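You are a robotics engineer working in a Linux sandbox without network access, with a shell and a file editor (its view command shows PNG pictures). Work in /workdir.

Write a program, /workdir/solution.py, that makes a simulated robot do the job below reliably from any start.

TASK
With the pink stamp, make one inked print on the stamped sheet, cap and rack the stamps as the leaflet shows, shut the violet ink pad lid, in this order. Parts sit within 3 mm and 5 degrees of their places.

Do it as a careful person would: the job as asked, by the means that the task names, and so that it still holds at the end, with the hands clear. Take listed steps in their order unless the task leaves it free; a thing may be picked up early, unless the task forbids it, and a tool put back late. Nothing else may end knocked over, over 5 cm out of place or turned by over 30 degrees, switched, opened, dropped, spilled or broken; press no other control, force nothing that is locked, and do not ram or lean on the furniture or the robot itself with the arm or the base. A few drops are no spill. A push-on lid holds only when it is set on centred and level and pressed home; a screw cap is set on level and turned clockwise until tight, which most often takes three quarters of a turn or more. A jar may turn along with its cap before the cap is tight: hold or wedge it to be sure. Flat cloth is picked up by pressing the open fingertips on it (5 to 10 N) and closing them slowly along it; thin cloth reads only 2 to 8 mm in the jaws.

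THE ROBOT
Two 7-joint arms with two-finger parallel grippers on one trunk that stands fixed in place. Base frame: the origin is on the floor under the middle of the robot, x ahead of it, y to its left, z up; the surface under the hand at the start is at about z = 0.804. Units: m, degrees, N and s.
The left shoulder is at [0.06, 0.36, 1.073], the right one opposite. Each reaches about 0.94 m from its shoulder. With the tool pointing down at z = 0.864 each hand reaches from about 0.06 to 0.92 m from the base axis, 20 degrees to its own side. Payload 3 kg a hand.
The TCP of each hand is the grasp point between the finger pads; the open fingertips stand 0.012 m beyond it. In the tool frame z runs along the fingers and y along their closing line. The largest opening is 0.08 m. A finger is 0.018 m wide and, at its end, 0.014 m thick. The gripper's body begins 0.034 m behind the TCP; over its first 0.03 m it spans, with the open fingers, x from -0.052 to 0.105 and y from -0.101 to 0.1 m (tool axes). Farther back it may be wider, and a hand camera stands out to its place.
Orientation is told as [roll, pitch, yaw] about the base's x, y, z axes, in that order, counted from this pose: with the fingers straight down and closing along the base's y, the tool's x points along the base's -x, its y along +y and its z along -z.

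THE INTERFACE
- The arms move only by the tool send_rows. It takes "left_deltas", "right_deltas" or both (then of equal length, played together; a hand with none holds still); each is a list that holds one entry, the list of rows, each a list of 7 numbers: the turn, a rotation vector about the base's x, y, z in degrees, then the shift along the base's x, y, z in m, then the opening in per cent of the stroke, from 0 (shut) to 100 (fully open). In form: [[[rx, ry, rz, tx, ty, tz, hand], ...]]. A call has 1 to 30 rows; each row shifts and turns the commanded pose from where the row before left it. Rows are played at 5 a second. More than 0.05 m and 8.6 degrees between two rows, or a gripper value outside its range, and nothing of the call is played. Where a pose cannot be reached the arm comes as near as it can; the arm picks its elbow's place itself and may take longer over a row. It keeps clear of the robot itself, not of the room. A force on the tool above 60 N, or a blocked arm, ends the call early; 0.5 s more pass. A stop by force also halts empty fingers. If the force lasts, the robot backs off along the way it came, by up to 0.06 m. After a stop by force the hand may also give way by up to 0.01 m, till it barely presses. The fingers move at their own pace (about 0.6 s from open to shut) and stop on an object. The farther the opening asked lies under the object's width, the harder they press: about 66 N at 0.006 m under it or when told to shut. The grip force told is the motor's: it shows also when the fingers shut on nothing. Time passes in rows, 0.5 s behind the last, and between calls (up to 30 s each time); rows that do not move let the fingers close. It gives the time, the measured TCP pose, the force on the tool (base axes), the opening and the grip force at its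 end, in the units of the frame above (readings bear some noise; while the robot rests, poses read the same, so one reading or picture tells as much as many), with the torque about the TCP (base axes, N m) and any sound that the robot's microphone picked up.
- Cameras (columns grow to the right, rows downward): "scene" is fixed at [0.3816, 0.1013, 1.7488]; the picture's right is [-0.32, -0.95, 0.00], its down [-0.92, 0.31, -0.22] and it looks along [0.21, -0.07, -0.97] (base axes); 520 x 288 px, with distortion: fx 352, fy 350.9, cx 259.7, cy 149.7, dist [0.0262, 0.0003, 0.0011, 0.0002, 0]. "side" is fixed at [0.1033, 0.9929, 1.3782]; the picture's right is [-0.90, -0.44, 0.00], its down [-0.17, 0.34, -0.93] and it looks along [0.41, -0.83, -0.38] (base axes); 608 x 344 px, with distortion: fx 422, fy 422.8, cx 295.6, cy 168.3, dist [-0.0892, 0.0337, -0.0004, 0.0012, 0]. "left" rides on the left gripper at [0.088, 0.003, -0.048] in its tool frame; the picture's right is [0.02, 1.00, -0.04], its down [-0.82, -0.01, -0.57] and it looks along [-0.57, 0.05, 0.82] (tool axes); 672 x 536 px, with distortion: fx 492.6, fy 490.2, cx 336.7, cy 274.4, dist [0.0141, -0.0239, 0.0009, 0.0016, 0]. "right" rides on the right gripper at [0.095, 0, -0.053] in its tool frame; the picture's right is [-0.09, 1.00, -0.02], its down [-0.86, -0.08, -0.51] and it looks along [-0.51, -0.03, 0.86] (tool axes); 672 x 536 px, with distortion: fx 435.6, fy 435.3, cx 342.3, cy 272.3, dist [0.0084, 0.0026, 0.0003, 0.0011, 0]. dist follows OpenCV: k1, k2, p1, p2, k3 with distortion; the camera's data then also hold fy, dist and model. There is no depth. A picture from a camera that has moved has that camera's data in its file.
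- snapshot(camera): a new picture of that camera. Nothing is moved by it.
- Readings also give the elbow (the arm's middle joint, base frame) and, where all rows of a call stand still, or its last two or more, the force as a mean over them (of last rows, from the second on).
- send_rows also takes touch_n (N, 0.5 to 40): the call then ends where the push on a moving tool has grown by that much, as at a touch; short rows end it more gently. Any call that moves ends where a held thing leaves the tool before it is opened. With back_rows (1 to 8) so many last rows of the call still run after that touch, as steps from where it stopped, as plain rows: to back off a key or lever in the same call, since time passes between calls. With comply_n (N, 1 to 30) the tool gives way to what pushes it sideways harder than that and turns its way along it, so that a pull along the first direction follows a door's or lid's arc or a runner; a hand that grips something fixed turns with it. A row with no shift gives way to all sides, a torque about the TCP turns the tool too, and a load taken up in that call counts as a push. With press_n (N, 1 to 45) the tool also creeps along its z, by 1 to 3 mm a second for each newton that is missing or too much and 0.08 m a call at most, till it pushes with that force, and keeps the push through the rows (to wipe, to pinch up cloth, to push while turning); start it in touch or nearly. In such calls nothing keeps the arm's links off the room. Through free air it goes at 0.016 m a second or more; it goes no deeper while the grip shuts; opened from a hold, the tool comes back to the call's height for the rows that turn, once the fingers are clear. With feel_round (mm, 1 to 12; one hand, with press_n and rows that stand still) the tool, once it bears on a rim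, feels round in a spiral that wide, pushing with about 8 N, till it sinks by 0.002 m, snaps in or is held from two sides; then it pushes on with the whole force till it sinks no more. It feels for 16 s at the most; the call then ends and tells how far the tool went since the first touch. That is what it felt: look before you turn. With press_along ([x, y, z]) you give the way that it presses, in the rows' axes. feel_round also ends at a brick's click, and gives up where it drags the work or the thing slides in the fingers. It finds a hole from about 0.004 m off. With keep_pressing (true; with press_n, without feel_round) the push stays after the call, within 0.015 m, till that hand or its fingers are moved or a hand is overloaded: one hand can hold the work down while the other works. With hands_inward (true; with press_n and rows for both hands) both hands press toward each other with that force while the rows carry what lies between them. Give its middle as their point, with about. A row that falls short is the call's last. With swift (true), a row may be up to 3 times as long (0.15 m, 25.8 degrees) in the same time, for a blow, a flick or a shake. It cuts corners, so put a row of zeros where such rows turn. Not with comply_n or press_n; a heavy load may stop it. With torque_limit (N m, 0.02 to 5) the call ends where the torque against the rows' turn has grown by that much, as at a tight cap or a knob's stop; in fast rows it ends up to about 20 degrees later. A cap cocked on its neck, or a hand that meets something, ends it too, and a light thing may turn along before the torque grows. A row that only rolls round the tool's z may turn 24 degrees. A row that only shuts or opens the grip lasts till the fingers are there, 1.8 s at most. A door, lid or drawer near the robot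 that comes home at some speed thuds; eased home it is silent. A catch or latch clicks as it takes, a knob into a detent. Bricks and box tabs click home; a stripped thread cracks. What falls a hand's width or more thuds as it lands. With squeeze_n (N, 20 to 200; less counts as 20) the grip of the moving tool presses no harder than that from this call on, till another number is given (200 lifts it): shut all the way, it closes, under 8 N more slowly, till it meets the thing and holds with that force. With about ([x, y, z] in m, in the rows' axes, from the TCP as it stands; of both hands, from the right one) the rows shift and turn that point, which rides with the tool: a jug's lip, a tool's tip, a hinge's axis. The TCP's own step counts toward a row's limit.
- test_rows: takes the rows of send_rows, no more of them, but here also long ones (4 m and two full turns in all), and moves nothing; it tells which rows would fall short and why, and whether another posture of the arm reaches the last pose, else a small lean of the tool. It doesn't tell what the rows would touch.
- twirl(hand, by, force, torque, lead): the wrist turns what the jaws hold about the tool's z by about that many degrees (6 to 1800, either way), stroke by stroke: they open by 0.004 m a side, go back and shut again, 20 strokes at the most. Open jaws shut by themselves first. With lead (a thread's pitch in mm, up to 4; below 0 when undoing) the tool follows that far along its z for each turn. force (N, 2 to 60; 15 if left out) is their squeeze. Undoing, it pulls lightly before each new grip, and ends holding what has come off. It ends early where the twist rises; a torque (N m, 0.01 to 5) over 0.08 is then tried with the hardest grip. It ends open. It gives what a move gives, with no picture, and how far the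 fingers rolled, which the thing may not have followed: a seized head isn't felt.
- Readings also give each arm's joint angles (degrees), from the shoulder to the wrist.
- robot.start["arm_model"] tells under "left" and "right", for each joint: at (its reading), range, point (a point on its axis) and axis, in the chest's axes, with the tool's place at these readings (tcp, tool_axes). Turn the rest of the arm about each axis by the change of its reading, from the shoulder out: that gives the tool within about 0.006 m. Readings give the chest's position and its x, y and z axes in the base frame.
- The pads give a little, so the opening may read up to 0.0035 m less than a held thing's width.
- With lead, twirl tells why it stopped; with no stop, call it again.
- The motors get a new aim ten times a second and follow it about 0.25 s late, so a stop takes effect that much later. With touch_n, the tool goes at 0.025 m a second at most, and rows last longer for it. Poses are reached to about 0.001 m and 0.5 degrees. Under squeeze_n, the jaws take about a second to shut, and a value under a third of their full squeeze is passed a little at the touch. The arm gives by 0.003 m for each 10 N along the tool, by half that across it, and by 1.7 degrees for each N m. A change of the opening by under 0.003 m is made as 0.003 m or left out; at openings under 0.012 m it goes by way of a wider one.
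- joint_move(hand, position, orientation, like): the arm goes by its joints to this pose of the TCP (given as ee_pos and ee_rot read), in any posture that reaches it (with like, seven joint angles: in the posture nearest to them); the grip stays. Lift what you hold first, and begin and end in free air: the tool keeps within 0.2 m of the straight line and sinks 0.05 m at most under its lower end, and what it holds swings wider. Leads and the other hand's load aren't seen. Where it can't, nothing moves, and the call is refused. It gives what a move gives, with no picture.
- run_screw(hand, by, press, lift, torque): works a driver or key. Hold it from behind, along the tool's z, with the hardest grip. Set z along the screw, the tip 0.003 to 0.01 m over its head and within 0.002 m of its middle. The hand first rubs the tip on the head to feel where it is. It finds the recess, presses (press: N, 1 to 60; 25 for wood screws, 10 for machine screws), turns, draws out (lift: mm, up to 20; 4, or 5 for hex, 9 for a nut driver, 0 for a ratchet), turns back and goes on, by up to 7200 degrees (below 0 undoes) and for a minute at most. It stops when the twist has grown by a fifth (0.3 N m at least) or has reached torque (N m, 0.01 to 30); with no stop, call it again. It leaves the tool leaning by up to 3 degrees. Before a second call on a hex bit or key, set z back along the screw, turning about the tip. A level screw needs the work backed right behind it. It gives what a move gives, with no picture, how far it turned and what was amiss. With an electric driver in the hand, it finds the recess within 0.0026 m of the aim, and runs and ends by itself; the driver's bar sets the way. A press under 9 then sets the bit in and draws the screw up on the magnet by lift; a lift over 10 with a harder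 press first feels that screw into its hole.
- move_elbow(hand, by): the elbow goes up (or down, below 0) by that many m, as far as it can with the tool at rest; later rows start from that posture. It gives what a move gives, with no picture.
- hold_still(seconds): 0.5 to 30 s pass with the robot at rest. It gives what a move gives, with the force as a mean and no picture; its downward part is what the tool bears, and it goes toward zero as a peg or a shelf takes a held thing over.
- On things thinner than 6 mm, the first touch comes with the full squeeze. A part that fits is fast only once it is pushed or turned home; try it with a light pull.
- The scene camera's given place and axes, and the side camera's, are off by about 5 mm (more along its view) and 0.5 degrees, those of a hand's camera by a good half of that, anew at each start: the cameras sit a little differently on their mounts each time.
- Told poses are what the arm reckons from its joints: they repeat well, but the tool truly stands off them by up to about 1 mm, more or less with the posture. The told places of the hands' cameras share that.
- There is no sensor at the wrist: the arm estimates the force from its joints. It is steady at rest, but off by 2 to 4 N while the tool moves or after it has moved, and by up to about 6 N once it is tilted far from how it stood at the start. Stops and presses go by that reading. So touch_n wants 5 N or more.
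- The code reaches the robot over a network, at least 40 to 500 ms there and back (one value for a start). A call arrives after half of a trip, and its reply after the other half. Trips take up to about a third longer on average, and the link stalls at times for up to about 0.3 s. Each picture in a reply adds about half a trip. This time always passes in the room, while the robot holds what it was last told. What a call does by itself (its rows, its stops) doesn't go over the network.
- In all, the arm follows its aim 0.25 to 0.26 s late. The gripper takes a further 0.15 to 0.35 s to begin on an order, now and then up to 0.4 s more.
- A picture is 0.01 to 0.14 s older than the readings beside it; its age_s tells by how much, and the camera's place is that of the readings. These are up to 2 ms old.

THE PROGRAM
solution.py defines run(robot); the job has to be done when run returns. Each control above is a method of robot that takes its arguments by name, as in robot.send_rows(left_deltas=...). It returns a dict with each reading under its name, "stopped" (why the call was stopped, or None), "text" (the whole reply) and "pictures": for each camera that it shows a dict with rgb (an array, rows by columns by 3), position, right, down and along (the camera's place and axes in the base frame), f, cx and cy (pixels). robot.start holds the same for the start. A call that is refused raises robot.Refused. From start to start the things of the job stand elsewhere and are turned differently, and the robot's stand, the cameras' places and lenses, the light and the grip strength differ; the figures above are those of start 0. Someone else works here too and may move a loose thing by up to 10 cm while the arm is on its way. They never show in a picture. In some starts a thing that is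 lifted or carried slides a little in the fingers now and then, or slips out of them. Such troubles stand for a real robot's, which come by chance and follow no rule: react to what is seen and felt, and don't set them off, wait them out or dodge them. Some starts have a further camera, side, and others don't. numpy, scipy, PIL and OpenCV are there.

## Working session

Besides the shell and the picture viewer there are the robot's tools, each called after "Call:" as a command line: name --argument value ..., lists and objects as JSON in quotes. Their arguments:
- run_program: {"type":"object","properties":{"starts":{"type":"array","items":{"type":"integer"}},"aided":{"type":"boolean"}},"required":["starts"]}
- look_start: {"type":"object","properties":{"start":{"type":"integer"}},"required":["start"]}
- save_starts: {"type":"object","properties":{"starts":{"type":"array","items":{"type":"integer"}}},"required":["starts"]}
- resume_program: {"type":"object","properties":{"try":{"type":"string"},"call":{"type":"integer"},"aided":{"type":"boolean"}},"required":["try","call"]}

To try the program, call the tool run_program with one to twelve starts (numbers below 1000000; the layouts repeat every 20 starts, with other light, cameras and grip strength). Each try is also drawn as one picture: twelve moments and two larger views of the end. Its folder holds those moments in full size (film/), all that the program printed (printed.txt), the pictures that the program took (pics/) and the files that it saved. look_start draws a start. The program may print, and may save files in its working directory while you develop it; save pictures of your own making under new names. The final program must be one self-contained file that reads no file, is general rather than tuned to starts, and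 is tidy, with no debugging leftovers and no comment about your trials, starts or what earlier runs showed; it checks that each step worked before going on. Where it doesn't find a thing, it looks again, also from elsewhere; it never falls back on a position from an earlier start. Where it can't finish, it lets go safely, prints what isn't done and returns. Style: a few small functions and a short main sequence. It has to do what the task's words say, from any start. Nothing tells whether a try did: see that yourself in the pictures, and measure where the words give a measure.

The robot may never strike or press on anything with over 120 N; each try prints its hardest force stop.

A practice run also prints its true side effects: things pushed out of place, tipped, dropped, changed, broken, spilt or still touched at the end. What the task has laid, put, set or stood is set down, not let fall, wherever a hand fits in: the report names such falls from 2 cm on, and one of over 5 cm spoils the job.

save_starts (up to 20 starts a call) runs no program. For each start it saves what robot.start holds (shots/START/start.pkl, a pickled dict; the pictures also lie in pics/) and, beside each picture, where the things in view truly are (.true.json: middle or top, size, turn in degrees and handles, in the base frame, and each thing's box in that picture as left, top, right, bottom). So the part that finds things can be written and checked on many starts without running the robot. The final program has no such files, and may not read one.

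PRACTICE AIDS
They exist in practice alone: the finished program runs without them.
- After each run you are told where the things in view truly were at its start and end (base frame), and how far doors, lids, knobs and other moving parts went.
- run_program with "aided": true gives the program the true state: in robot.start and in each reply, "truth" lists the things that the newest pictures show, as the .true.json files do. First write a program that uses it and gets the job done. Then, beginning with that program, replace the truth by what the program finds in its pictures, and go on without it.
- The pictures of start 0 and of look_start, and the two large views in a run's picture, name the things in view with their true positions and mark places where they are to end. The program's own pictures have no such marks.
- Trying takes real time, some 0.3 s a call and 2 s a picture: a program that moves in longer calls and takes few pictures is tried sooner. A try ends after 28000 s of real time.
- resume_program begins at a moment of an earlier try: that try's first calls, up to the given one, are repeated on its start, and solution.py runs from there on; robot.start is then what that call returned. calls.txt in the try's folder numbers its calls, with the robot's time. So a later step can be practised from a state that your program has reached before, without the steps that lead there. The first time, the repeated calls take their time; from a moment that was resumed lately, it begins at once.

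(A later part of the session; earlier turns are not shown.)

Call:
run_program --starts '[115,116,117,118]'

```text
start 115: the program ran to its end; ended at 961 s after 551 calls; force stops 0; side effects: none; picture: runs/023_start115/film.png
truly, at the start (base frame, m): pink stamp middle [0.599, -0.138, 0.824], turned -69.0 degrees; stamped sheet middle [0.558, -0.434, 0.808], its own corners [[0.482, -0.312, 0.811], [0.437, -0.519, 0.808], [0.638, -0.56, 0.812], [0.678, -0.349, 0.808]], 100% lying open; wooden stamp stand middle [0.702, -0.101, 0.82], turned -102.0 degrees; teal stamp middle [0.63, -0.024, 0.824], turned 64.0 degrees; cream stamp middle [0.628, -0.068, 0.824], turned 85.0 degrees; pink stamp cap middle [0.548, -0.034, 0.813], turned -89.0 degrees; teal stamp cap middle [0.53, -0.105, 0.813], turned -106.0 degrees; cream stamp cap middle [0.587, 0.046, 0.813], turned -100.0 degrees; violet ink pad lid middle [0.655, -0.241, 0.815], turned to 178.0 degrees (shut 0.0, open 178.0); violet ink pad middle [0.602, -0.268, 0.813], turned -63.0 degrees; blank white sheet middle [0.655, 0.232, 0.808], its own corners [[0.594, 0.345, 0.811], [0.569, 0.137, 0.812], [0.716, 0.119, 0.808], [0.741, 0.328, 0.808]], 100% lying open; red ink pad lid middle [0.803, 0.219, 0.82], turned to -0.0 degrees (shut 0.0, open 178.0); red ink pad middle [0.803, 0.218, 0.813], turned -116.0 degrees; stamp stand leaflet middle [0.85, -0.145, 0.935], turned -99.0 degrees
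truly, at the end (base frame, m): pink stamp middle [0.724, -0.057, 0.842], turned -62.0 degrees; stamped sheet middle [0.558, -0.434, 0.808], its own corners [[0.482, -0.312, 0.811], [0.437, -0.519, 0.808], [0.638, -0.56, 0.812], [0.678, -0.349, 0.808]], 100% lying open; wooden stamp stand middle [0.702, -0.101, 0.82], turned -102.0 degrees; teal stamp middle [0.715, -0.104, 0.842], turned -59.0 degrees; cream stamp middle [0.704, -0.151, 0.842], turned 81.0 degrees; pink stamp cap middle [0.724, -0.057, 0.828], turned -8.0 degrees; teal stamp cap middle [0.715, -0.104, 0.828], turned -63.0 degrees; cream stamp cap middle [0.704, -0.151, 0.828], turned 4.0 degrees; violet ink pad lid middle [0.609, -0.265, 0.82], turned to -0.0 degrees (shut 0.0, open 178.0); blank white sheet middle [0.655, 0.232, 0.808], its own corners [[0.594, 0.345, 0.811], [0.569, 0.137, 0.812], [0.716, 0.119, 0.808], [0.741, 0.328, 0.808]], 100% lying open; yellow slip middle [0.67, 0.463, 0.808], its own corners [[0.636, 0.547, 0.811], [0.601, 0.404, 0.808], [0.703, 0.379, 0.812], [0.738, 0.523, 0.808]], 100% lying open; violet ink pad middle [0.609, -0.266, 0.813], turned -64.0 degrees; red ink pad lid middle [0.803, 0.219, 0.82], turned to -0.0 degrees (shut 0.0, open 178.0); red ink pad middle [0.803, 0.218, 0.813], turned -116.0 degrees; desk lamp middle [0.886, 0.446, 1.036], turned -100.0 degrees; desk lamp switch middle [0.949, 0.388, 0.83], slid to -0.0 (shut 0.0, open 0.002)
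truly, parts that move: violet ink pad lid turns from 0 (shut) to 178 (open) degrees: 178 at the start, -0 to 178 on the way, -0 at the end; red ink pad lid turns from 0 (shut) to 178 (open) degrees: -0 at the start, -0 to -0 on the way, -0 at the end; desk lamp switch slides from 0 (shut) to 2 (open) mm: -0 at the start, -0 to -0 on the way, -0 at the end
DROP: right pink stamp [ 0.598 -0.138  0.044]
make_print: the right hand lost what it held
PRINT 0.143
DROP: right teal stamp [ 0.49  -0.189  0.159]
cap_stamp: the right hand lost what it held
DROP: right teal capped stamp [ 0.492 -0.198  0.158]
rack_stamp: the right hand lost what it held
rack_stamp: the right hand lost what it held

start 116: the program ran to its end; ended at 660 s after 413 calls; force stops 0; side effects: none; picture: runs/023_start116/film.png
truly, at the start (base frame, m): pink stamp middle [0.598, -0.029, 0.807], turned -61.0 degrees; stamped sheet middle [0.591, -0.322, 0.791], its own corners [[0.504, -0.207, 0.794], [0.478, -0.418, 0.791], [0.681, -0.441, 0.795], [0.703, -0.227, 0.791]], 100% lying open; wooden stamp stand middle [0.7, -0.016, 0.803], turned -93.0 degrees; teal stamp middle [0.624, 0.08, 0.807], turned 67.0 degrees; cream stamp middle [0.623, 0.036, 0.807], turned 88.0 degrees; pink stamp cap middle [0.532, 0.067, 0.796], turned -81.0 degrees; teal stamp cap middle [0.527, -0.005, 0.796], turned -103.0 degrees; cream stamp cap middle [0.576, 0.148, 0.796], turned -97.0 degrees; violet ink pad lid middle [0.629, -0.11, 0.799], turned to 175.1 degrees (shut 0.0, open 178.0); violet ink pad middle [0.586, -0.151, 0.796], turned -48.0 degrees; blank white sheet middle [0.63, 0.35, 0.791], its own corners [[0.56, 0.457, 0.794], [0.553, 0.248, 0.795], [0.701, 0.243,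 0.791], [0.708, 0.452, 0.791]], 100% lying open; red ink pad lid middle [0.779, 0.336, 0.803], turned to -0.0 degrees (shut 0.0, open 178.0); red ink pad middle [0.779, 0.335, 0.796], turned -117.0 degrees
truly, at the end (base frame, m): pink stamp middle [0.715, 0.031, 0.825], turned -47.0 degrees; stamped sheet middle [0.591, -0.322, 0.791], its own corners [[0.504, -0.207, 0.794], [0.477, -0.417, 0.791], [0.681, -0.441, 0.795], [0.703, -0.227, 0.791]], 100% lying open; wooden stamp stand middle [0.7, -0.016, 0.803], turned -93.0 degrees; teal stamp middle [0.713, -0.017, 0.825], turned 31.0 degrees; cream stamp middle [0.71, -0.065, 0.825], turned 97.0 degrees; pink stamp cap middle [0.715, 0.031, 0.811], turned -10.0 degrees; teal stamp cap middle [0.713, -0.017, 0.811], turned 8.0 degrees; cream stamp cap middle [0.71, -0.065, 0.811], turned 7.0 degrees; violet ink pad lid middle [0.601, -0.135, 0.803], turned to -0.0 degrees (shut 0.0, open 178.0); blank white sheet middle [0.63, 0.35, 0.791], its own corners [[0.56, 0.457, 0.794], [0.553, 0.248, 0.795], [0.701, 0.243, 0.791], [0.708, 0.452, 0.791]], 100% lying open; red ink pad lid middle [0.779, 0.336, 0.803], turned to -0.0 degrees (shut 0.0, open 178.0); red ink pad middle [0.779, 0.335, 0.796], turned -117.0 degrees; yellow slip middle [0.625, 0.581, 0.791], its own corners [[0.584, 0.662, 0.794], [0.562, 0.516, 0.791], [0.665, 0.5, 0.795], [0.688, 0.646, 0.791]], 100% lying open; violet ink pad middle [0.602, -0.135, 0.796], turned -48.0 degrees; desk lamp middle [0.842, 0.583, 1.019], turned -95.0 degrees; sponge middle [0.953, 0.337, 0.807]
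truly, parts that move: violet ink pad lid turns from 0 (shut) to 178 (open) degrees: 175.1 at the start, -0 to 178 on the way, -0 at the end; red ink pad lid turns from 0 (shut) to 178 (open) degrees: -0 at the start, -0 to -0 on the way, -0 at the end; desk lamp switch slides from 0 (shut) to 2 (open) mm: -0 at the start, -0 to -0 on the way, -0 at the end
PRINT 0.138

start 117: the program ran to its end; ended at 1096 s after 574 calls; force stops 0; side effects: ink pad was pushed out of place; picture: runs/023_start117/film.png
truly, at the start (base frame, m): pink stamp middle [0.625, -0.049, 0.824], turned -80.0 degrees; stamped sheet middle [0.597, -0.336, 0.808], its own corners [[0.521, -0.214, 0.81], [0.476, -0.421, 0.808], [0.676, -0.462, 0.811], [0.717, -0.251, 0.808]], 100% lying open; wooden stamp stand middle [0.732, 0.002, 0.82], turned -103.0 degrees; teal stamp middle [0.647, 0.091, 0.824], turned 74.0 degrees; cream stamp middle [0.665, 0.03, 0.824], turned 88.0 degrees; pink stamp cap middle [0.594, 0.064, 0.813], turned -100.0 degrees; teal stamp cap middle [0.561, -0.005, 0.813], turned -96.0 degrees; cream stamp cap middle [0.618, 0.141, 0.813], turned -97.0 degrees; violet ink pad lid middle [0.627, -0.172, 0.82], turned to 167.9 degrees (shut 0.0, open 178.0); violet ink pad middle [0.569, -0.16, 0.813], turned -102.0 degrees; blank white sheet middle [0.696, 0.33, 0.808], its own corners [[0.636, 0.443, 0.811], [0.61, 0.235, 0.811], [0.757, 0.217, 0.808], [0.783, 0.425, 0.808]], 100% lying open; stamp stand leaflet middle [0.89, -0.134, 0.939], turned -103.0 degrees; red ink pad lid middle [0.834, 0.32, 0.82], turned to -0.0 degrees (shut 0.0, open 178.0); red ink pad middle [0.835, 0.32, 0.813], turned -55.0 degrees
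truly, at the end (base frame, m): pink stamp middle [0.754, 0.046, 0.842], turned -80.0 degrees; stamped sheet middle [0.597, -0.336, 0.808], its own corners [[0.522, -0.213, 0.81], [0.476, -0.421, 0.808], [0.677, -0.462, 0.811], [0.717, -0.251, 0.808]], 100% lying open; wooden stamp stand middle [0.732, 0.002, 0.82], turned -103.0 degrees; teal stamp middle [0.743, -0.001, 0.842], turned 71.0 degrees; cream stamp middle [0.732, -0.047, 0.842], turned 116.0 degrees; pink stamp cap middle [0.754, 0.046, 0.828], turned 10.0 degrees; teal stamp cap middle [0.743, -0.001, 0.828], turned -171.0 degrees; cream stamp cap middle [0.732, -0.047, 0.828], turned -93.0 degrees; violet ink pad lid middle [0.682, -0.19, 0.82], turned to -0.0 degrees (shut 0.0, open 178.0); blank white sheet middle [0.696, 0.33, 0.808], its own corners [[0.636, 0.443, 0.811], [0.61, 0.235, 0.811], [0.757, 0.217, 0.808], [0.783, 0.425, 0.808]], 100% lying open; red ink pad lid middle [0.834, 0.32, 0.82], turned to -0.0 degrees (shut 0.0, open 178.0); red ink pad middle [0.835, 0.32, 0.813], turned -55.0 degrees; yellow slip middle [0.712, 0.561, 0.808], its own corners [[0.679, 0.645, 0.811], [0.643, 0.501, 0.808], [0.745, 0.476, 0.811], [0.78, 0.62, 0.808]], 100% lying open; violet ink pad middle [0.682, -0.191, 0.813], turned -95.0 degrees; sponge middle [0.98, 0.306, 0.824]; desk lamp middle [0.927, 0.543, 1.036], turned -100.0 degrees
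truly, parts that move: violet ink pad lid turns from 0 (shut) to 178 (open) degrees: 167.9 at the start, -0 to 171.5 on the way, -0 at the end; red ink pad lid turns from 0 (shut) to 178 (open) degrees: -0 at the start, -0 to -0 on the way, -0 at the end; desk lamp switch slides from 0 (shut) to 2 (open) mm: -0 at the start, -0 to -0 on the way, -0 at the end
PRINT 0.17
DROP: left cream cap [0.532 0.097 0.16 ]
cap_stamp: the left hand lost what it held
cap_stamp: the cream cap lies differently now
cap_stamp: the cream cap lies differently now
shut_lid: the pad was not where it had been
shut_lid: the pad was not where it had been
shut_lid: the pad was not where it had been

start 118: the program ran to its end; ended at 732 s after 411 calls; force stops 0; side effects: none; picture: runs/023_start118/film.png
truly, at the start (base frame, m): pink stamp middle [0.654, -0.005, 0.809], turned -58.0 degrees; stamped sheet middle [0.738, -0.282, 0.794], its own corners [[0.621, -0.197, 0.796], [0.658, -0.406, 0.794], [0.86, -0.368, 0.797], [0.817, -0.157, 0.794]], 100% lying open; wooden stamp stand middle [0.719, 0.168, 0.805], turned 101.0 degrees; teal stamp middle [0.646, 0.119, 0.809], turned 96.0 degrees; cream stamp middle [0.663, 0.064, 0.809], turned 106.0 degrees; pink stamp cap middle [0.582, 0.087, 0.799], turned -78.0 degrees; teal stamp cap middle [0.602, -0.002, 0.799], turned -74.0 degrees; cream stamp cap middle [0.584, 0.156, 0.799], turned -79.0 degrees; violet ink pad lid middle [0.703, -0.148, 0.803], turned to 173.1 degrees (shut 0.0, open 178.0); blank white sheet middle [0.576, 0.372, 0.794], its own corners [[0.477, 0.454, 0.796], [0.533, 0.251, 0.797], [0.675, 0.291, 0.794], [0.619, 0.493, 0.794]], 100% lying open; violet ink pad middle [0.68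, -0.093, 0.798], turned -158.0 degrees; red ink pad lid middle [0.707, 0.394, 0.805], turned to -0.0 degrees (shut 0.0, open 178.0); red ink pad middle [0.708, 0.394, 0.798], turned -62.0 degrees
truly, at the end (base frame, m): pink stamp middle [0.718, 0.118, 0.827], turned -56.0 degrees; stamped sheet middle [0.738, -0.282, 0.794], its own corners [[0.621, -0.197, 0.796], [0.658, -0.406, 0.794], [0.859, -0.368, 0.797], [0.817, -0.157, 0.794]], 100% lying open; wooden stamp stand middle [0.719, 0.168, 0.805], turned 101.0 degrees; teal stamp middle [0.707, 0.165, 0.827], turned 115.0 degrees; cream stamp middle [0.697, 0.212, 0.827], turned 128.0 degrees; pink stamp cap middle [0.718, 0.118, 0.814], turned -7.0 degrees; teal stamp cap middle [0.707, 0.165, 0.814], turned -170.0 degrees; cream stamp cap middle [0.697, 0.212, 0.814], turned -172.0 degrees; violet ink pad lid middle [0.683, -0.098, 0.805], turned to -0.0 degrees (shut 0.0, open 178.0); blank white sheet middle [0.576, 0.372, 0.794], its own corners [[0.477, 0.454, 0.796], [0.533, 0.251, 0.797], [0.675, 0.291, 0.794], [0.619, 0.493, 0.794]], 100% lying open; red ink pad lid middle [0.707, 0.394, 0.805], turned to -0.0 degrees (shut 0.0, open 178.0); red ink pad middle [0.708, 0.394, 0.798], turned -62.0 degrees; yellow slip middle [0.502, 0.591, 0.794], its own corners [[0.439, 0.657, 0.796], [0.461, 0.51, 0.794], [0.565, 0.526, 0.797], [0.543, 0.672, 0.794]], 100% lying open; violet ink pad middle [0.682, -0.098, 0.798], turned -159.0 degrees; desk lamp middle [0.708, 0.657, 1.021], turned -78.0 degrees; desk lamp switch middle [0.789, 0.627, 0.815], slid to -0.0 (shut 0.0, open 0.002)
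truly, parts that move: violet ink pad lid turns from 0 (shut) to 178 (open) degrees: 173.1 at the start, -0 to 178 on the way, -0 at the end; red ink pad lid turns from 0 (shut) to 178 (open) degrees: -0 at the start, -0 to -0 on the way, -0 at the end; desk lamp switch slides from 0 (shut) to 2 (open) mm: -0 at the start, -0 to -0 on the way, -0 at the end
PRINT 0.145
DROP: left teal capped stamp [0.539 0.133 0.159]
rack_stamp: the left hand lost what it held
DROP: left cream stamp [0.662 0.065 0.056]
cap_stamp: the left hand lost what it held
```

```bash
cd /workdir && ls src dev && wc -l src/*.py && ls runs | tail -12 && grep -n -E "^.{0,12}(lid|shut|pad)" runs/023_start117/log.txt | head -80
```

```text
dev:
build.py
cal.pkl
cam.py
chaos.py
collect.py
ds.py
holds.py
lib0.py
mate.pkl
mont.py
prof.pkl
resume.py
rr.py
sol.py
sol_old.py
src_v1
stats.py
sub.py
t_cal.py
t_cal2.py
t_col.py
t_edge.py
t_find.py
t_geo.py
t_geo2.py
t_mate.py
t_part.py
t_prof.py
t_prof2.py
t_x.py
x_probe.py

src:
a_view.py
b_cal.py
c_fit.py
d_find.py
e_hand.py
f_job.py
z_debug.py
   62 src/a_view.py
   83 src/b_cal.py
  141 src/c_fit.py
  249 src/d_find.py
  223 src/e_hand.py
  578 src/f_job.py
   38 src/z_debug.py
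 1374 total
019_start109
019_start110
020_start105
021_start111
021_start112
021_start113
021_start114
022_start111
023_start115
023_start116
023_start117
023_start118
19:   pad 0.61 0.09249186515808105 0.06245432049036026
20:   lid [(np.int64(30), np.float64(0.4079730880821276)), (np.int64(161), np.float64(0.5106734578665503))]
43:      pad 14 [ 0.5974 -0.1652  0.817 ] s 0.65 
379:   pad 0.6 0.08813469111919403 0.06407852470874786
380:   lid [(np.int64(103), np.float64(0.3949554570607863)), (np.int64(167), np.float64(0.694286626988487))]
381:      lid 79 [ 0.5984 -0.1651  0.8169] s 0.88 
382:      lid 80 [ 0.5984 -0.1651  0.8169] s 0.88 
383:lid 168.1 [ 0.5984 -0.1651  0.8169]
387:   pad 0.59 0.08842679858207703 0.06364959478378296
388:   lid [(np.int64(54), np.float64(0.39666822660680606)), (np.int64(134), np.float64(0.5766027267689563))]
389:      lid 81 [ 0.5995 -0.165   0.8174] s 0.85 
390:      lid 82 [ 0.5995 -0.165   0.8174] s 0.85 
391:lid 140.1 [ 0.5995 -0.165   0.8174]
395:   pad 0.57 0.08836235851049423 0.06336992233991623
396:   lid [(np.int64(103), np.float64(0.42491611427745657)), (np.int64(101), np.float64(0.697131828081846))]
397:      lid 83 [ 0.6011 -0.1659  0.8164] s 0.86 
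398:      lid 84 [ 0.6011 -0.1659  0.8164] s 0.86 
399:lid 100.8 [ 0.6011 -0.1659  0.8164]
403:   pad 0.6 0.08887425810098648 0.0628485232591629
404:   lid [(np.int64(102), np.float64(0.36878369642286213)), (np.int64(88), np.float64(0.5826598739170108))]
405:      lid 85 [ 0.6007 -0.1656  0.8172] s 0.83 
406:      lid 86 [ 0.6007 -0.1656  0.8172] s 0.83 
407:lid 87.5 [ 0.6007 -0.1656  0.8172]
411:   pad 0.46 0.08901069313287735 0.05044737085700035
412:   lid [(np.int64(59), np.float64(0.37236735737961424)), (np.int64(49), np.float64(0.34119638673239644))]
413:      lid 87 [ 0.5431 -0.1502  0.8168] s 0.51 
414:      lid 88 [ 0.5431 -0.1502  0.8168] s 0.51 
415:lid 59.3 [ 0.5431 -0.1502  0.8168]
417:   lid touch 0.01
421:   pad 0.18 0.007394093554466963 0.05423004925251007
422:   pad 0.16 0.010999999940395355 0.009000003337860107
423:   pad 0.06 0.01777171529829502 0.008387590758502483
424:      lid 89 [ 0.5549 -0.1505  0.8166] s 0.35 
425:      lid 90 [ 0.5549 -0.1505  0.8166] s 0.35 
427:   pad 0.41 0.08963539451360703 0.04411599785089493
428:   lid [(np.int64(67), np.float64(0.48151564095124905)), (np.int64(53), np.float64(0.3212367751278127))]
429:shut_lid: the pad was not where it had been
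433:   pad 0.23 0.005259365309029818 0.05219836160540581
434:   pad 0.08 0.01767769083380699 0.017677675932645798
435:   pad 0.04 0.017335275188088417 0.01780383102595806
436:      lid 92 [ 0.5642 -0.1481  0.8166] s 0.61 
437:      lid 93 [ 0.5642 -0.1481  0.8166] s 0.61 
438:lid 57.4 [ 0.5642 -0.1481  0.8166]
441:   lid touch 0.0101
445:   pad 0.2 0.005839228630065918 0.054777439683675766
446:   pad 0.07 0.017888527363538742 0.017441358417272568
447:   pad 0.04 0.018000006675720215 0.0169999897480011
448:      lid 94 [ 0.5893 -0.158   0.8162] s 0.59 
449:      lid 95 [ 0.5893 -0.158   0.8162] s 0.59 
450:lid 64.2 [ 0.5893 -0.158   0.8162]
453:   lid touch 0.0187
458:   pad 0.13 0.04701981320977211 0.10434652119874954
459:   pad 0.13 0.012000001966953278 0.009000003337860107
460:   pad 0.12 0.014849222265183926 0.007778162136673927
461:      lid 96 [ 0.5936 -0.1621  0.8156] s 0.62 
462:      lid 97 [ 0.5936 -0.1621  0.8156] s 0.62 
463:lid 6.0 [ 0.5936 -0.1621  0.8156]
466:   lid touch 0.0073
470:   pad 0.12 0.011000007390975952 0.012999951839447021
471:   pad 0.12 0.011999998241662979 0.009000003337860107
472:   pad 0.12 0.0024240335915237665 0.05414346978068352
473:      lid 98 [ 0.5936 -0.1663  0.8154] s 0.20 
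474:      lid 99 [ 0.5936 -0.1663  0.8154] s 0.20 
476:   pad 0.18 0.08844231814146042 0.008376942947506905
477:   pad 0.15 0.01028592512011528 0.010733131319284439
478:   pad 0.24 0.0010000020265579224 0.001000046730041504
480:   pad 0.17 0.09052228182554245 0.009940405376255512
481:   pad 0.16 0.012000000104308128 0.009999990463256836
482:   pad 0.39 0.004800001159310341 0.012000015005469322
483:   lid [(np.int64(40), np.float64(0.014262390689937732)), (np.int64(94), np.float64(0.2411128689094123))]
484:shut_lid: the pad was not where it had been
488:   pad 0.46 0.08854394406080246 0.03829660266637802
489:   lid [(np.int64(31), np.float64(0.026553331186775733)), (np.int64(88), np.float64(0.21189859487775708))]
490:      lid 102 [ 0.7138 -0.1885  0.8143] s 0.48 
491:      lid 103 [ 0.7138 -0.1885  0.8143] s 0.48 
492:      lid 102 [ 0.8352 -0.2644  0.8158] s 0.15 
493:      lid 103 [ 0.8352 -0.2644  0.8158] s 0.15 
495:   pad 0.17 0.08664916455745697 0.006483650766313076
496:   pad 0.1 0.011000007390975952 0.012000024318695068
497:   pad 0.25 0.011000007390975952 0.012000024318695068
```

```bash
cd /workdir && cat src/f_job.py
```

```text
# ---------------------------------------------------------------- looking round

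# x, y to the hand's own side, distance, pitch, yaw toward the hand's own side
SURVEY = [(0.66, 0.23, 0.42, 5, 0), (0.64, 0.02, 0.32, 0, 55), (0.67, 0.0, 0.28, -18, -10),
          (0.66, 0.02, 0.32, -10, -65), (0.60, 0.04, 0.42, 14, 0)]
SEARCH = [(0.60, 0.04, 0.38, 14, 0), (0.62, 0.23, 0.38, 10, 10), (0.40, 0.10, 0.36, 22, 0),
          (0.44, 0.42, 0.36, 12, 30), (0.72, 0.10, 0.30, 12, -30)]


def wide_view(hand, x, y, distance, pitch, yaw):
    return hand.look_at(np.array([x, y * hand.sign]), distance, pitch, yaw * hand.sign)


def feel_table(hand, view):
    """The table's height, by touching a bare place with the fingertips."""
    place = find_bare(view, hand.desk, 0.47 * X + 0.05 * hand.sign * Y)
    hand.opening_asked = 0.02
    hand.travel((np.r_[place[:2], NOMINAL_TOP + TIP + 0.03], euler()))
    if not hand.shift(-0.06 * Z, step=2.1 * MM, touch_n=6)["stopped"]:
        raise Trouble("cannot feel the table")
    hand.shift(4 * MM * Z, rest=1)
    hand.shift(-0.03 * Z, step=1.2 * MM, touch_n=6)
    return hand.pose[0][2] - TIP


def survey(desk):
    """Calibrate both hand cameras and find the table, leaflet, stand, pad and sheet."""
    views, points, tops = [], [], []
    for hand in desk.hands:
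        own = [wide_view(hand, *where) for where in SURVEY]
        hand.palette = palette_of(own)
        for view in own:
            view.palette = hand.palette
        desk.top = feel_table(hand, own[-1])
        hand.move(hand.over(hand.aim))
        hand.mount, seen = calibrate(own, desk.top)
        views, points, tops = views + own, points + [seen], tops + [desk.top]
    if DEBUG: print("tops", np.round(tops, 4))
    if np.ptp(tops) > 4 * MM:
        raise Trouble("the hands disagree about the table's height")
    desk.top = np.mean(tops)
    desk.leaflet = leaflet_plane(np.concatenate(points), desk.top)
    desk.stand, desk.labels = search(desk, find_stand, "the stand", views)
    desk.pad = search(desk, find_pad, "the violet pad", views)[0]
    desk.blank = search(desk, find_blank, "the stamped sheet", views)


def search(desk, finder, what, views=()):
    """What the finder makes of the given pictures, or else of new ones from other places."""
    found = finder(views, desk) if views else None
    places = np.roll(SEARCH, -(desk.tries // 2), 0)
    for where, hand in itertools.product(places, sorted(desk.hands, key=lambda hand: abs(hand.aim[0][1]))):
        if found is None:
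            found = finder([wide_view(hand, *where)], desk)
    return need(found, what)


def locate(desk, part):
    """The pose of a loose part: as last seen, or else as found by looking round."""
    def finder(views, desk):
        for other in itertools.product((STAMP, CAP), COLOURS):
            if not desk.tries and other != part and other not in desk.parts and not desk.holder(other):
                if pose := find_part(views[0], desk, *other, fallen_too=False):
                    desk.parts[other] = pose
        return find_part(views[0], desk, *part)

    if part not in desk.parts:
        desk.parts[part] = search(desk, finder, f"the {part[1]} {part[0].name}")
    return desk.parts[part]


# ---------------------------------------------------------------- picking up and putting down

def lean_for(hand, *places):
    """How far the tool has to lean outward to reach all these places."""
    return np.clip((max(map(hand.distance, places)) - UPRIGHT_REACH) / 0.0032, 0, 14)


def inspect(hand, part):
    """Look closely at a loose part. Returns the picture; raises Trouble if the part is not as last seen."""
    before = locate(hand.desk, part)
    view = hand.look_at(before[0], 0.19, -lean_for(hand, before[0]), hand.heading(before[0]))
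    del hand.desk.parts[part]
    pose = need(find_part(view, hand.desk, *part, before[0], 0.15), f"the {part[1]} {part[0].name} where it was")
    hand.desk.parts[part] = pose
    if level_distance(pose[0], before[0]) > 0.015 or pose[1].apply(Z) @ before[1].apply(Z) < 0.8:
        raise Trouble(f"the {part[1]} {part[0].name} lies differently now")
    return view


def drag_clear(hand, shape, pose):
    """Press the shut fingers on a hemmed-in part and draw it toward the open table."""
    thickest = placed(pose, -5 * Z) if is_fallen(pose) and shape is not CAP else pose[0]
    hand.move(hand.over(hand.aim), step=0.015)
    hand.opening_asked = 0
    hand.travel((thickest + (shape.depth(pose[1]) + TIP + 0.03) * Z, euler(0, -lean_for(hand, thickest))))
    hand.shift(-0.038 * Z, step=2 * MM, touch_n=6)
    if hand.pose[0][2] - TIP < thickest[2] + shape.depth(pose[1]) + 4 * MM:
        hand.shift(0.035 * unit((hand.desk.inboard(0) - 0.05 * X - thickest) * [1, 1, 0]), step=2.5 * MM, press_n=6)


def close_on(hand, part, grasp):
    """Come down on a part, making sure on the way that it is still there, and lift it."""
    desk, shape = hand.desk, part[0]
    pose = desk.parts.pop(part)
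    hand.opening_asked = 0.038
    hand.travel((grasp[0] + 0.045 * Z, grasp[1]))
    hand.move((grasp[0] + 0.02 * Z, grasp[1]), step=5 * MM, rest=1, touch_n=9)
    view = hand.look()
    now, support = fit([view], shape, pose, np.diag([2, 2, 0.3]) * MM)
    if DEBUG: show("near", view, shape, now, support)
    if support < 0.5:
        raise Trouble(f"the {part[1]} {shape.name} is no longer under the hand")
    place = grasp[0] + (now[0] - pose[0]) * [1, 1, 0]
    hand.move((place + 0.015 * Z, grasp[1]), (place, grasp[1]), step=3 * MM, rest=1, touch_n=9)
    if np.linalg.norm(hand.pose[0] - place) > 3 * MM:
        drag_clear(hand, shape, now)
        raise Trouble("the fingers met something on their way down")
    hand.grip(0, squeeze_n=GENTLE)
    hand.load = part
    hand.hold = hand.pose[1].inv().apply(now[0] - hand.pose[0]) * [1, 0, 1], hand.pose[1].inv() * now[1]
    hand.move(hand.over(hand.aim), step=0.015, rest=1)
    hand.gauge()


def pick(hand, part, *destinations):
    """Take a standing stamp by its knob or a cap by its wall, leaning enough to reach the destinations."""
    desk, shape = hand.desk, part[0]
    view = inspect(hand, part)
    place = desk.parts[part][0]
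    lean = lean_for(hand, place, *destinations)
    rot = euler(0, -lean, free_yaw(view, desk, place, hand.heading(place)))
    if shape is CAP:
        grasp = np.r_[place[:2], desk.top + (6 + 0.12 * lean) * MM] + rot.apply(8 * MM * Z)
    else:
        grasp = np.r_[place[:2], desk.top + 2 * shape.half - MM] + rot.apply(MM * Z)
    if DEBUG: print("pick", hand.side, part[1], shape.name, place.round(4), rot.as_euler("xyz", degrees=True).round())
    close_on(hand, part, (grasp, rot))


def put_down(hand, rot=None):
    """Set the load on a bare place that both hands reach: on its end, or with the hand turned as given."""
    desk, part = hand.desk, hand.load
    near = desk.inboard(0) - 0.04 * X
    place = find_bare(hand.look_at(near, 0.17, 10), desk, near)
    hand.gauge()
    if rot is None:
        axis = hand.hold[1].apply(Z)
        rot = euler() if is_fallen(hand.hold) else Rot.align_vectors([Z], [axis * np.sign(axis[2])])[0]
    turned = rot * hand.hold[1]
    middle = place + part[0].depth(turned) * Z
    hand.travel((middle + 0.012 * Z - rot.apply(hand.hold[0]), rot))
    hand.shift(-0.011 * Z, step=1.5 * MM, touch_n=7)
    hand.release()
    desk.parts[part] = middle, turned


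def stand_up(hand, part):
    """Carry a fallen part to a clear place, take it there at a slant and tip it onto its end."""
    desk, shape = hand.desk, part[0]
    for lean, final_lean in ((0, 0), (-35, 52)):
        inspect(hand, part)
        pose = desk.parts[part]
        held_at = pose[0] if shape is CAP else placed(pose, (shape.half / MM - 1.4) * Z)
        yaw = np.degrees(np.arctan2(*-pose[1].apply(Z)[1::-1]))         # with the part's top toward the camera
        reverse = 180 * (abs(yaw - hand.heading(held_at)) > 90 and not lean)
        if DEBUG: print("stand_up", hand.side, part[1], shape.name, held_at.round(4), pose[1].apply(Z).round(2), round(yaw), reverse)
        yaw -= np.sign(yaw) * reverse
        if lean_for(hand, held_at) > 6 or hits_leaflet(desk, held_at, yaw):
            drag_clear(hand, shape, pose)
            raise Trouble(f"the {part[1]} {shape.name} lay too far out")
        rot = euler(0, lean, yaw)
        grasp = held_at + rot.apply(6 * MM * Z)
        grasp[2] = max(grasp[2], ground(desk, pose[0])[2] + TIP + (1.5 - lean / 15) * MM)
        close_on(hand, part, (grasp, rot))
        put_down(hand, euler(0, final_lean, hand.sign * (75 - reverse)))


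def bring_in_reach(hand, part):
    """See to it that a loose part stands on its end where this hand can take it."""
    pose = locate(hand.desk, part)
    if is_fallen(pose):
        helper = min(hand.desk.hands, key=lambda h: (lean_for(h, pose[0]) // 6, bool(h.load), h.distance(pose[0])))
        if helper.load:
            put_down(helper)
        stand_up(helper, part)
    elif hand.distance(pose[0]) > max(LEANING_REACH - 0.015, hand.other.distance(pose[0])):
        if hand.other.load:
            put_down(hand.other)
        pick(hand.other, part)
        put_down(hand.other)


def fetch(hand, part, *destinations):
    """Get the part into this hand, from wherever it is."""
    if hand.load == part and hand.holds_straight:
        return
    if hand.other.load == part:
        put_down(hand.other)
    if hand.load:
        put_down(hand)
    bring_in_reach(hand, part)
    pick(hand, part, *[place for place in destinations if hand.distance(place) < LEANING_REACH + 0.01])


# ---------------------------------------------------------------- the print

def dab(hand, place, force):
    """Press the held stamp flat on a surface, in one stroke."""
    rot = euler(yaw=hand.heading(place))
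    hand.travel(hand.carrying(place + 0.01 * Z, rot))
    hand.gauge()
    hand.move(hand.carrying(place + 4 * MM * Z, rot), step=3 * MM, rest=2)
    unloaded = hand.force[2]
    for depth in (6.5, 1.2, 1.2, 1.2, 1.2, 1.2, 1.2):
        if hand.force[2] - unloaded < force:
            hand.shift(-depth * MM * Z, step=0.8 * MM, rest=2)
            if DEBUG: print("   dab", (hand.force[2] - unloaded).round(1), ((hand.load_end - place) * 1e3).round(1))
    pressed = hand.force[2] - unloaded
    hand.shift(0.02 * Z, step=4 * MM)
    if pressed < force / 2:
        raise Trouble("the stamp did not meet the surface")


def hover(hand, place):
    """Hold the load over a place and take a picture of both."""
    hand.travel(hand.over(hand.carrying(place, euler(yaw=hand.heading(place)))))
    return hand.gauge()


def ink_share(view, place):
    """The share of a stamp-sized patch of paper that is darker than the paper round it."""
    light = tint_at(view, level_grid(place[:2] - 0.013, place[:2] + 0.013, 0.4 * MM, place[2]))[0][..., 0]
    return np.mean(light < cv2.morphologyEx(light, cv2.MORPH_CLOSE, np.ones((13, 13))) - 0.15)


def shows_print(hand):
    place = hand.desk.blank
    hand.travel(hand.over((place, euler(yaw=hand.heading(place)))), 0.01)
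    share = ink_share(hand.look(), place)
    if DEBUG: print("PRINT", share.round(3))
    return share > 0.02


def ink_stamp(hand):
    desk = hand.desk
    view = hover(hand, placed(desk.pad, -30 * Y))
    pad, support = fit([view], PAD, desk.pad, np.diag([2, 2, 0.5]) * MM, [2 * Z])
    if DEBUG: show("pad", view, PAD, pad, support)
    if support < 0.35:
        desk.pad = search(desk, find_pad, "the violet pad")[0]
        raise Trouble("the pad was not where it had been")
    dab(hand, placed(pad, -30 * Y + Z), 12)


def make_print(desk):
    hand = desk.nearest_hand(desk.pad[0], desk.blank)
    if desk.sheet_touched and shows_print(hand):
        return
    if not hand.load:
        bring_in_reach(hand.other, (CAP, "pink"))
    fetch(hand, (STAMP, "pink"), desk.pad[0], desk.blank, hole_for(desk, "pink"))
    ink_stamp(hand)
    for _ in range(3):
        patch = level_grid(desk.blank[:2] - 0.018, desk.blank[:2] + 0.018, MM, desk.top)
        if paper_and_ink([hover(hand, desk.blank)], patch)[0].mean() > 0.97:
            break
        desk.blank = search(desk, find_blank, "the stamped sheet", [hand.look_at(desk.blank, 0.3)])
    desk.sheet_touched = True
    dab(hand, desk.blank, min(12 + 4 * desk.tries, 20))     # a harder press turns a tilted stamp flat
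    if not shows_print(hand):
        raise Trouble("the stamp left no print")


# ---------------------------------------------------------------- capping and racking

def hole_for(desk, colour):
    return placed(desk.stand, HOLES[desk.labels.index(colour)])


def lower_into(hand, mouth, find_mouth):
    """Lower the load into an upward mouth, lining the two up in the same pictures."""
    rot, bias = euler(yaw=hand.heading(mouth)), np.zeros(3)
    mouth = find_mouth(hover(hand, mouth))
    for _ in range(5):
        for height in (9, 7):
            hand.reach(hand.carrying(mouth + height * MM * Z - bias, rot), within=1.5 * MM)
            mouth = find_mouth(hand.gauge())
        hand.creep(mouth - bias, -Z)
        hand.shift(-0.015 * Z, step=MM, touch_n=6)
        if DEBUG: print("   lowered", ((hand.load_end + bias - mouth) * 1e3).round(2))
        if (hand.load_end + bias - mouth)[2] < -3 * MM:
            return
        view = hand.gauge()                     # resting on the rim: both are at one height, which fixes the depth
        mouth, sight = find_mouth(view), hand.load_end - view.pos
        bias = sight * (mouth - hand.load_end)[2] / sight[2]
        if DEBUG: print("   on rim", (bias * 1e3).round(2), ((hand.load_end + bias - mouth) * 1e3).round(2))
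        hand.shift(6 * MM * Z)
    raise Trouble("the stamp keeps catching on the rim")


def press_home(hand, sound):
    """Press harder and harder till the catch is heard, then ease off."""
    holders = [holder for holder in hand.desk.hands if holder.load]
    for holder in holders:
        holder.wait(squeeze_n=FIRM)
    for force in (12, 20, 30, 42):
        if sound not in hand.desk.heard:
            hand.wait(6, press_n=force)
    hand.wait(4, press_n=5)
    for holder in holders:
        holder.wait(squeeze_n=GENTLE)
    return sound in hand.desk.heard


def misalignment(stamp_hand, cap_hand):
    """From the die to the cap's mouth; each camera measures across its own line of sight."""
    views = stamp_hand.gauge(), cap_hand.gauge()
    gaps = np.array([lower_end(CAP, cap_hand.fit_load(views[0])) - stamp_hand.load_end,
                     cap_hand.load_end - lower_end(STAMP, stamp_hand.fit_load(views[1]))])
    across = [unit(np.cross(Y, cap_hand.load_end - view.pos)) for view in views]
    return np.linalg.solve([*across, Y], [across[0] @ gaps[0], across[1] @ gaps[1], gaps[:, 1].mean()])


def face_each_other(hand, twist, place):
    """Turn the hand level so that its load points at the other hand, with its end at this place."""
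    side = hand.sign * Y
    level = euler(-90 * hand.sign)
    pose = hand.carrying(place, euler(pitch=twist) * level)
    hand.reach((pose[0] + 0.12 * side, euler(-30 * hand.sign)), (pose[0] + 0.08 * side, level),
               (pose[0] + 0.05 * side, pose[1]), pose)


def turn_down(hand):
    """Draw a level hand back to its own side and point it down again."""
    if hand.aim[1].apply(Z)[2] < 0.5:
        place = hand.aim[0] + 0.07 * hand.sign * Y
        hand.reach((place, hand.aim[1]), (place + 0.04 * hand.sign * Y, euler(-70 * hand.sign)),
                   (place + 0.08 * hand.sign * Y, euler()), within=0.02)


def cap_in_the_air(stamp_hand, cap_hand):
    """Press the stamp into the cap that the other hand holds."""
    desk = stamp_hand.desk
    meeting, toward = desk.inboard(-0.03) + 0.16 * Z, cap_hand.sign * Y
    stamp_hand.park()
    face_each_other(cap_hand, 90, meeting)
    face_each_other(stamp_hand, 0, meeting - 0.019 * toward)
    for _ in range(8):
        gap = misalignment(stamp_hand, cap_hand)
        if DEBUG: print("   gap", (gap * 1e3).round(2))
        apart = cap_hand.load_end - stamp_hand.load_end - gap
        stamp_hand.creep(stamp_hand.load_end + gap, toward)
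        stamp_hand.shift(0.017 * toward, step=MM, touch_n=7)
        depth = (stamp_hand.load_end + apart - cap_hand.load_end) @ toward
        if DEBUG: print("   pushed", round(depth * 1e3, 1), desk.reading[cap_hand.side + "_ft_force"])
        if (depth > 2.5 * MM or "snap" in desk.heard) and press_home(stamp_hand, "snap"):
            return
        stamp_hand.shift((-0.018 - depth) * toward, step=0.005, rest=2)
    raise Trouble("the cap does not click on")


def cap_on_the_table(hand, cap):
    """Press the stamp into a cap that lies with its mouth up."""
    def find_mouth(view):
        pose = need(find_part(view, hand.desk, *cap, place, 0.02, False), "the cap where it was")
        return pose[0] + (CAP.half + 0.4 * MM) * Z

    place = hand.desk.parts.pop(cap)[0]
    lower_into(hand, place, find_mouth)
    if not press_home(hand, "snap"):
        raise Trouble("the cap does not click on")


def join(desk, stamp, cap):
    hole = hole_for(desk, stamp[1])
    hand = desk.holder(stamp) or desk.holder(cap) and desk.holder(cap).other or min(desk.hands, key=lambda hand: max(
        hand.distance(hole), hand.distance(locate(desk, stamp)[0]), hand.other.distance(locate(desk, cap)[0])))
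    mouth_up = not desk.holder(cap) and locate(desk, cap)[1].apply(Z)[2] < -0.7
    if not desk.holder(cap):
        bring_in_reach(hand if mouth_up else hand.other, cap)
    fetch(hand, stamp, hole)
    if mouth_up:
        cap_on_the_table(hand, cap)
    else:
        fetch(hand.other, cap)
        fetch(hand, stamp, hole)
        cap_in_the_air(hand, hand.other)


def cap_stamp(desk, colour):
    stamp, cap = (STAMP, colour), (CAP, colour)
    if "snap" not in desk.heard:
        join(desk, stamp, cap)
    if hand := desk.holder(stamp):
        hand.load, hand.hold = (CAPPED, colour), (placed(hand.hold, -1.3 * Z), hand.hold[1])
    if desk.holder(cap):
        desk.holder(cap).release()


def track_stand(desk, view):
    pose, support = fit([view], STAND, desk.stand, np.diag([2, 2, 1]) * MM, [1.5 * Z])
    if DEBUG: show("stand", view, STAND, pose, support)
    if support < 0.35:
        desk.stand, desk.labels = search(desk, find_stand, "the stand")
        raise Trouble("the stand was not where it had been")
    desk.stand = pose


def is_racked(hand, colour):
    """Look whether the capped stamp stands upright in its hole."""
    desk, hole = hand.desk, hole_for(hand.desk, colour)
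    view = hand.look_at(hole, 0.17, -lean_for(hand, hole), hand.heading(hole))
    track_stand(desk, view)
    seat = hole_for(desk, colour) + (CAPPED.half - 8.4 * MM) * Z
    pose, support = fit([view], CAPPED, (seat, euler()), np.diag([1, 1, 0.5]) * MM, [2 * X, 2 * Y])
    if DEBUG: show("racked %s %.1f" % (((pose[0] - seat) * 1e3).round(1), np.degrees(pose[1].magnitude())), view, CAPPED, pose, support)
    return support > 0.45 and level_distance(pose[0], seat) < 2.5 * MM and pose[1].magnitude() < np.radians(5)


def rack_stamp(desk, colour):
    def find_mouth(view):
        track_stand(desk, view)
        return hole_for(desk, colour)

    part, hole = (CAPPED, colour), hole_for(desk, colour)
    hand = desk.holder(part)
    if not hand and is_racked(desk.nearest_hand(hole), colour):
        return
    if hand and (hand.distance(hole) - UPRIGHT_REACH) / 0.0032 > 4 + np.degrees(hand.hold[1].apply(Z)[0]):
        put_down(hand)
    hand = desk.holder(part) or desk.nearest_hand(hole)
    fetch(hand, part, hole)
    lower_into(hand, hole, find_mouth)
    hand.release()
    if not is_racked(hand, colour):
        raise Trouble(f"the {colour} stamp does not stand in its hole")


# ---------------------------------------------------------------- the lid

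def felt_is_covered(view, desk):
    """Whether the lid's pale top shows where the dark felt lies."""
    tint = tint_at(view, placed(desk.pad, circle(9, 4 * Z - 26 * Y)[0])[None])[0]
    if DEBUG: print("   felt", np.percentile(tint[0], [10, 90], 0).round(2).tolist())
    return np.mean((tint[..., 0] > -1.1) & (tint[..., 2] > -0.4)) > 0.7


def track_lid(views, pad, angles):
    """Fit the lid near a pose of the pad. Returns the pad's pose and the lid's angle, or None."""
    guesses = [(pad[0], pad[1] * euler(180 - angle)) for angle in angles]
    lid, support = best_fit(views, LID, guesses, pad[1].apply(np.diag([3, 7, 0.3]) * MM), [2 * Z, pad[1].apply(4 * X)])
    if DEBUG: show("lid", views[0], LID, lid, support), show("lid", views[1], LID, lid, support)
    yaw, _, raised = (lid[1] * euler(-90)).as_euler("ZYX", degrees=True)
    return ((lid[0], euler(yaw=yaw)), 90 - raised) if support > 0.5 else None


def watch_lid(hand):
    """Find the pad anew from two sides; returns how far its lid stands open."""
    desk = hand.desk
    yaw = (desk.pad[1] * euler(yaw=90)).as_euler("xyz", degrees=True)[2]
    views = [hand.look_at(desk.pad[0], 0.23, -5, 0.6 * yaw + turn) for turn in (-30, 30)]
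    if all(felt_is_covered(view, desk) for view in views):
        found = track_lid(views, desk.pad, (0, 10, 20)) or (desk.pad, 10)
    else:
        seen = find_pad(views, desk)
        found = seen and track_lid(views, seen[0], [seen[1]]) or track_lid(views, desk.pad, range(25, 100, 10))
    if not found:
        desk.pad = search(desk, find_pad, "the violet pad")[0]
        raise Trouble("the pad was not where it had been")
    desk.pad, angle = found
    return angle


def on_lid(desk, angle, point, lean, corner):
    """The hand's pose that puts a corner of its fingertips on a point of the lid (both in mm)."""
    rot = desk.pad[1] * euler(lean) * euler(yaw=90)
    return placed((desk.pad[0], desk.pad[1] * euler(180 - angle)), point) - rot.apply([corner * MM, 0, -TIP]), rot


def lift_lid(hand, angle):
    """Pinch the lid's side wall and swing it up as far as the hand can turn along with it."""
    offset = min(192 - angle, 66)               # from the lid's turn to the hand's lean
    last = 180 - offset - (26 if offset < 45 else 36)
    depth = 3 + 4 * np.sin(np.radians(2 * offset))

    def pinching(angle, height=-depth):
        return on_lid(hand.desk, angle, [43.7, 45, height], 180 - angle - offset, 8)

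    hand.opening_asked = 0.016
    hand.travel(pinching(angle, 9))
    hand.move(pinching(angle), step=2.5 * MM, touch_n=8)
    hand.grip(0, squeeze_n=GENTLE)
    hand.move(*map(pinching, np.linspace(angle, last, 14)), touch_n=15)
    hand.grip(0.016)
    hand.move(pinching(last, 9), step=0.006)


def tip_lid(hand, angle):
    """Bear on the upright lid's edge with shut fingertips, which pins the light pad, and lead it over."""
    arc = [on_lid(hand.desk, a, [0, 55.5, -4], 0, -2.5) for a in np.linspace(angle, 62, 12)]
    hand.opening_asked = 0
    hand.travel((arc[0][0] + 0.012 * Z, arc[0][1]))
    hand.move(*arc, step=3.5 * MM, touch_n=22)
    hand.shift(0.02 * Z, step=0.01)


def press_lid(hand, angle):
    """Push the sloping lid down with shut fingertips, and press it till it clicks."""
    arc = [on_lid(hand.desk, a, [0, 48, -4.5], 0, -7) for a in np.linspace(angle + 15, 12, 18)]
    hand.opening_asked = 0
    hand.travel(arc[0])
    hand.move(*arc, touch_n=20)
    if DEBUG: print("   arc end", (hand.pose[0][2] - TIP - hand.desk.top).round(4), hand.force)
    hand.shift(-0.015 * Z, step=1.5 * MM, touch_n=8)
    if DEBUG: print("   lid touch", (hand.pose[0][2] - TIP - hand.desk.top).round(4))
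    if 2.5 * MM < hand.pose[0][2] - TIP - hand.desk.top - HINGE_HEIGHT < 15 * MM:
        press_home(hand, "click")
    hand.shift(0.04 * Z, step=0.01)


def shut_lid(desk):
    hand = desk.nearest_hand(desk.pad[0])
    desk.headroom = 82 * MM                     # clears the raised lid
    for _ in range(8):
        angle = watch_lid(hand)
        if DEBUG: print("lid", round(angle, 1), desk.pad[0].round(4))
        if angle < 15 and "click" in desk.heard:
            return
        (lift_lid if angle > 100 else tip_lid if angle > 68 else press_lid)(hand, angle)
    raise Trouble("the lid does not shut")


# ---------------------------------------------------------------- the job

def get_ready(desk):
    """Bring both hands to rest, pointing down and clear of the things on the table."""
    for hand in sorted(desk.hands, key=lambda hand: bool(hand.load)):
        if desk.tries:
            hand.wait(4)
            hand.aim = hand.pose
        turn_down(hand)
        hand.move(hand.over(hand.aim), step=0.015)


def attempt(desk, step, *arguments):
    """Do a step, starting it afresh when something goes wrong. Returns whether it got done."""
    desk.heard = ""
    for desk.tries in range(10):
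        try:
            get_ready(desk)
            step(desk, *arguments)
            return True
        except (Trouble, desk.robot.Refused) as trouble:
            print(f"{step.__name__}: {trouble}")
    return False


def clear_hands(desk):
    for hand in desk.hands:
        if hand.load:
            put_down(hand)
    for hand in desk.hands:
        hand.park()


def run(robot):
    desk = Desk(robot)
    steps = [(survey,), (make_print,)]
    steps += [(step, colour) for colour in COLOURS for step in (cap_stamp, rack_stamp)]
    steps += [(shut_lid,)] + [(rack_stamp, colour) for colour in COLOURS]      # a last look at the stand
    while steps and attempt(desk, *steps[0]):
        steps.pop(0)
    attempt(desk, clear_hands)
    for step, *arguments in steps:
        print("not done:", step.__name__, *arguments)
```

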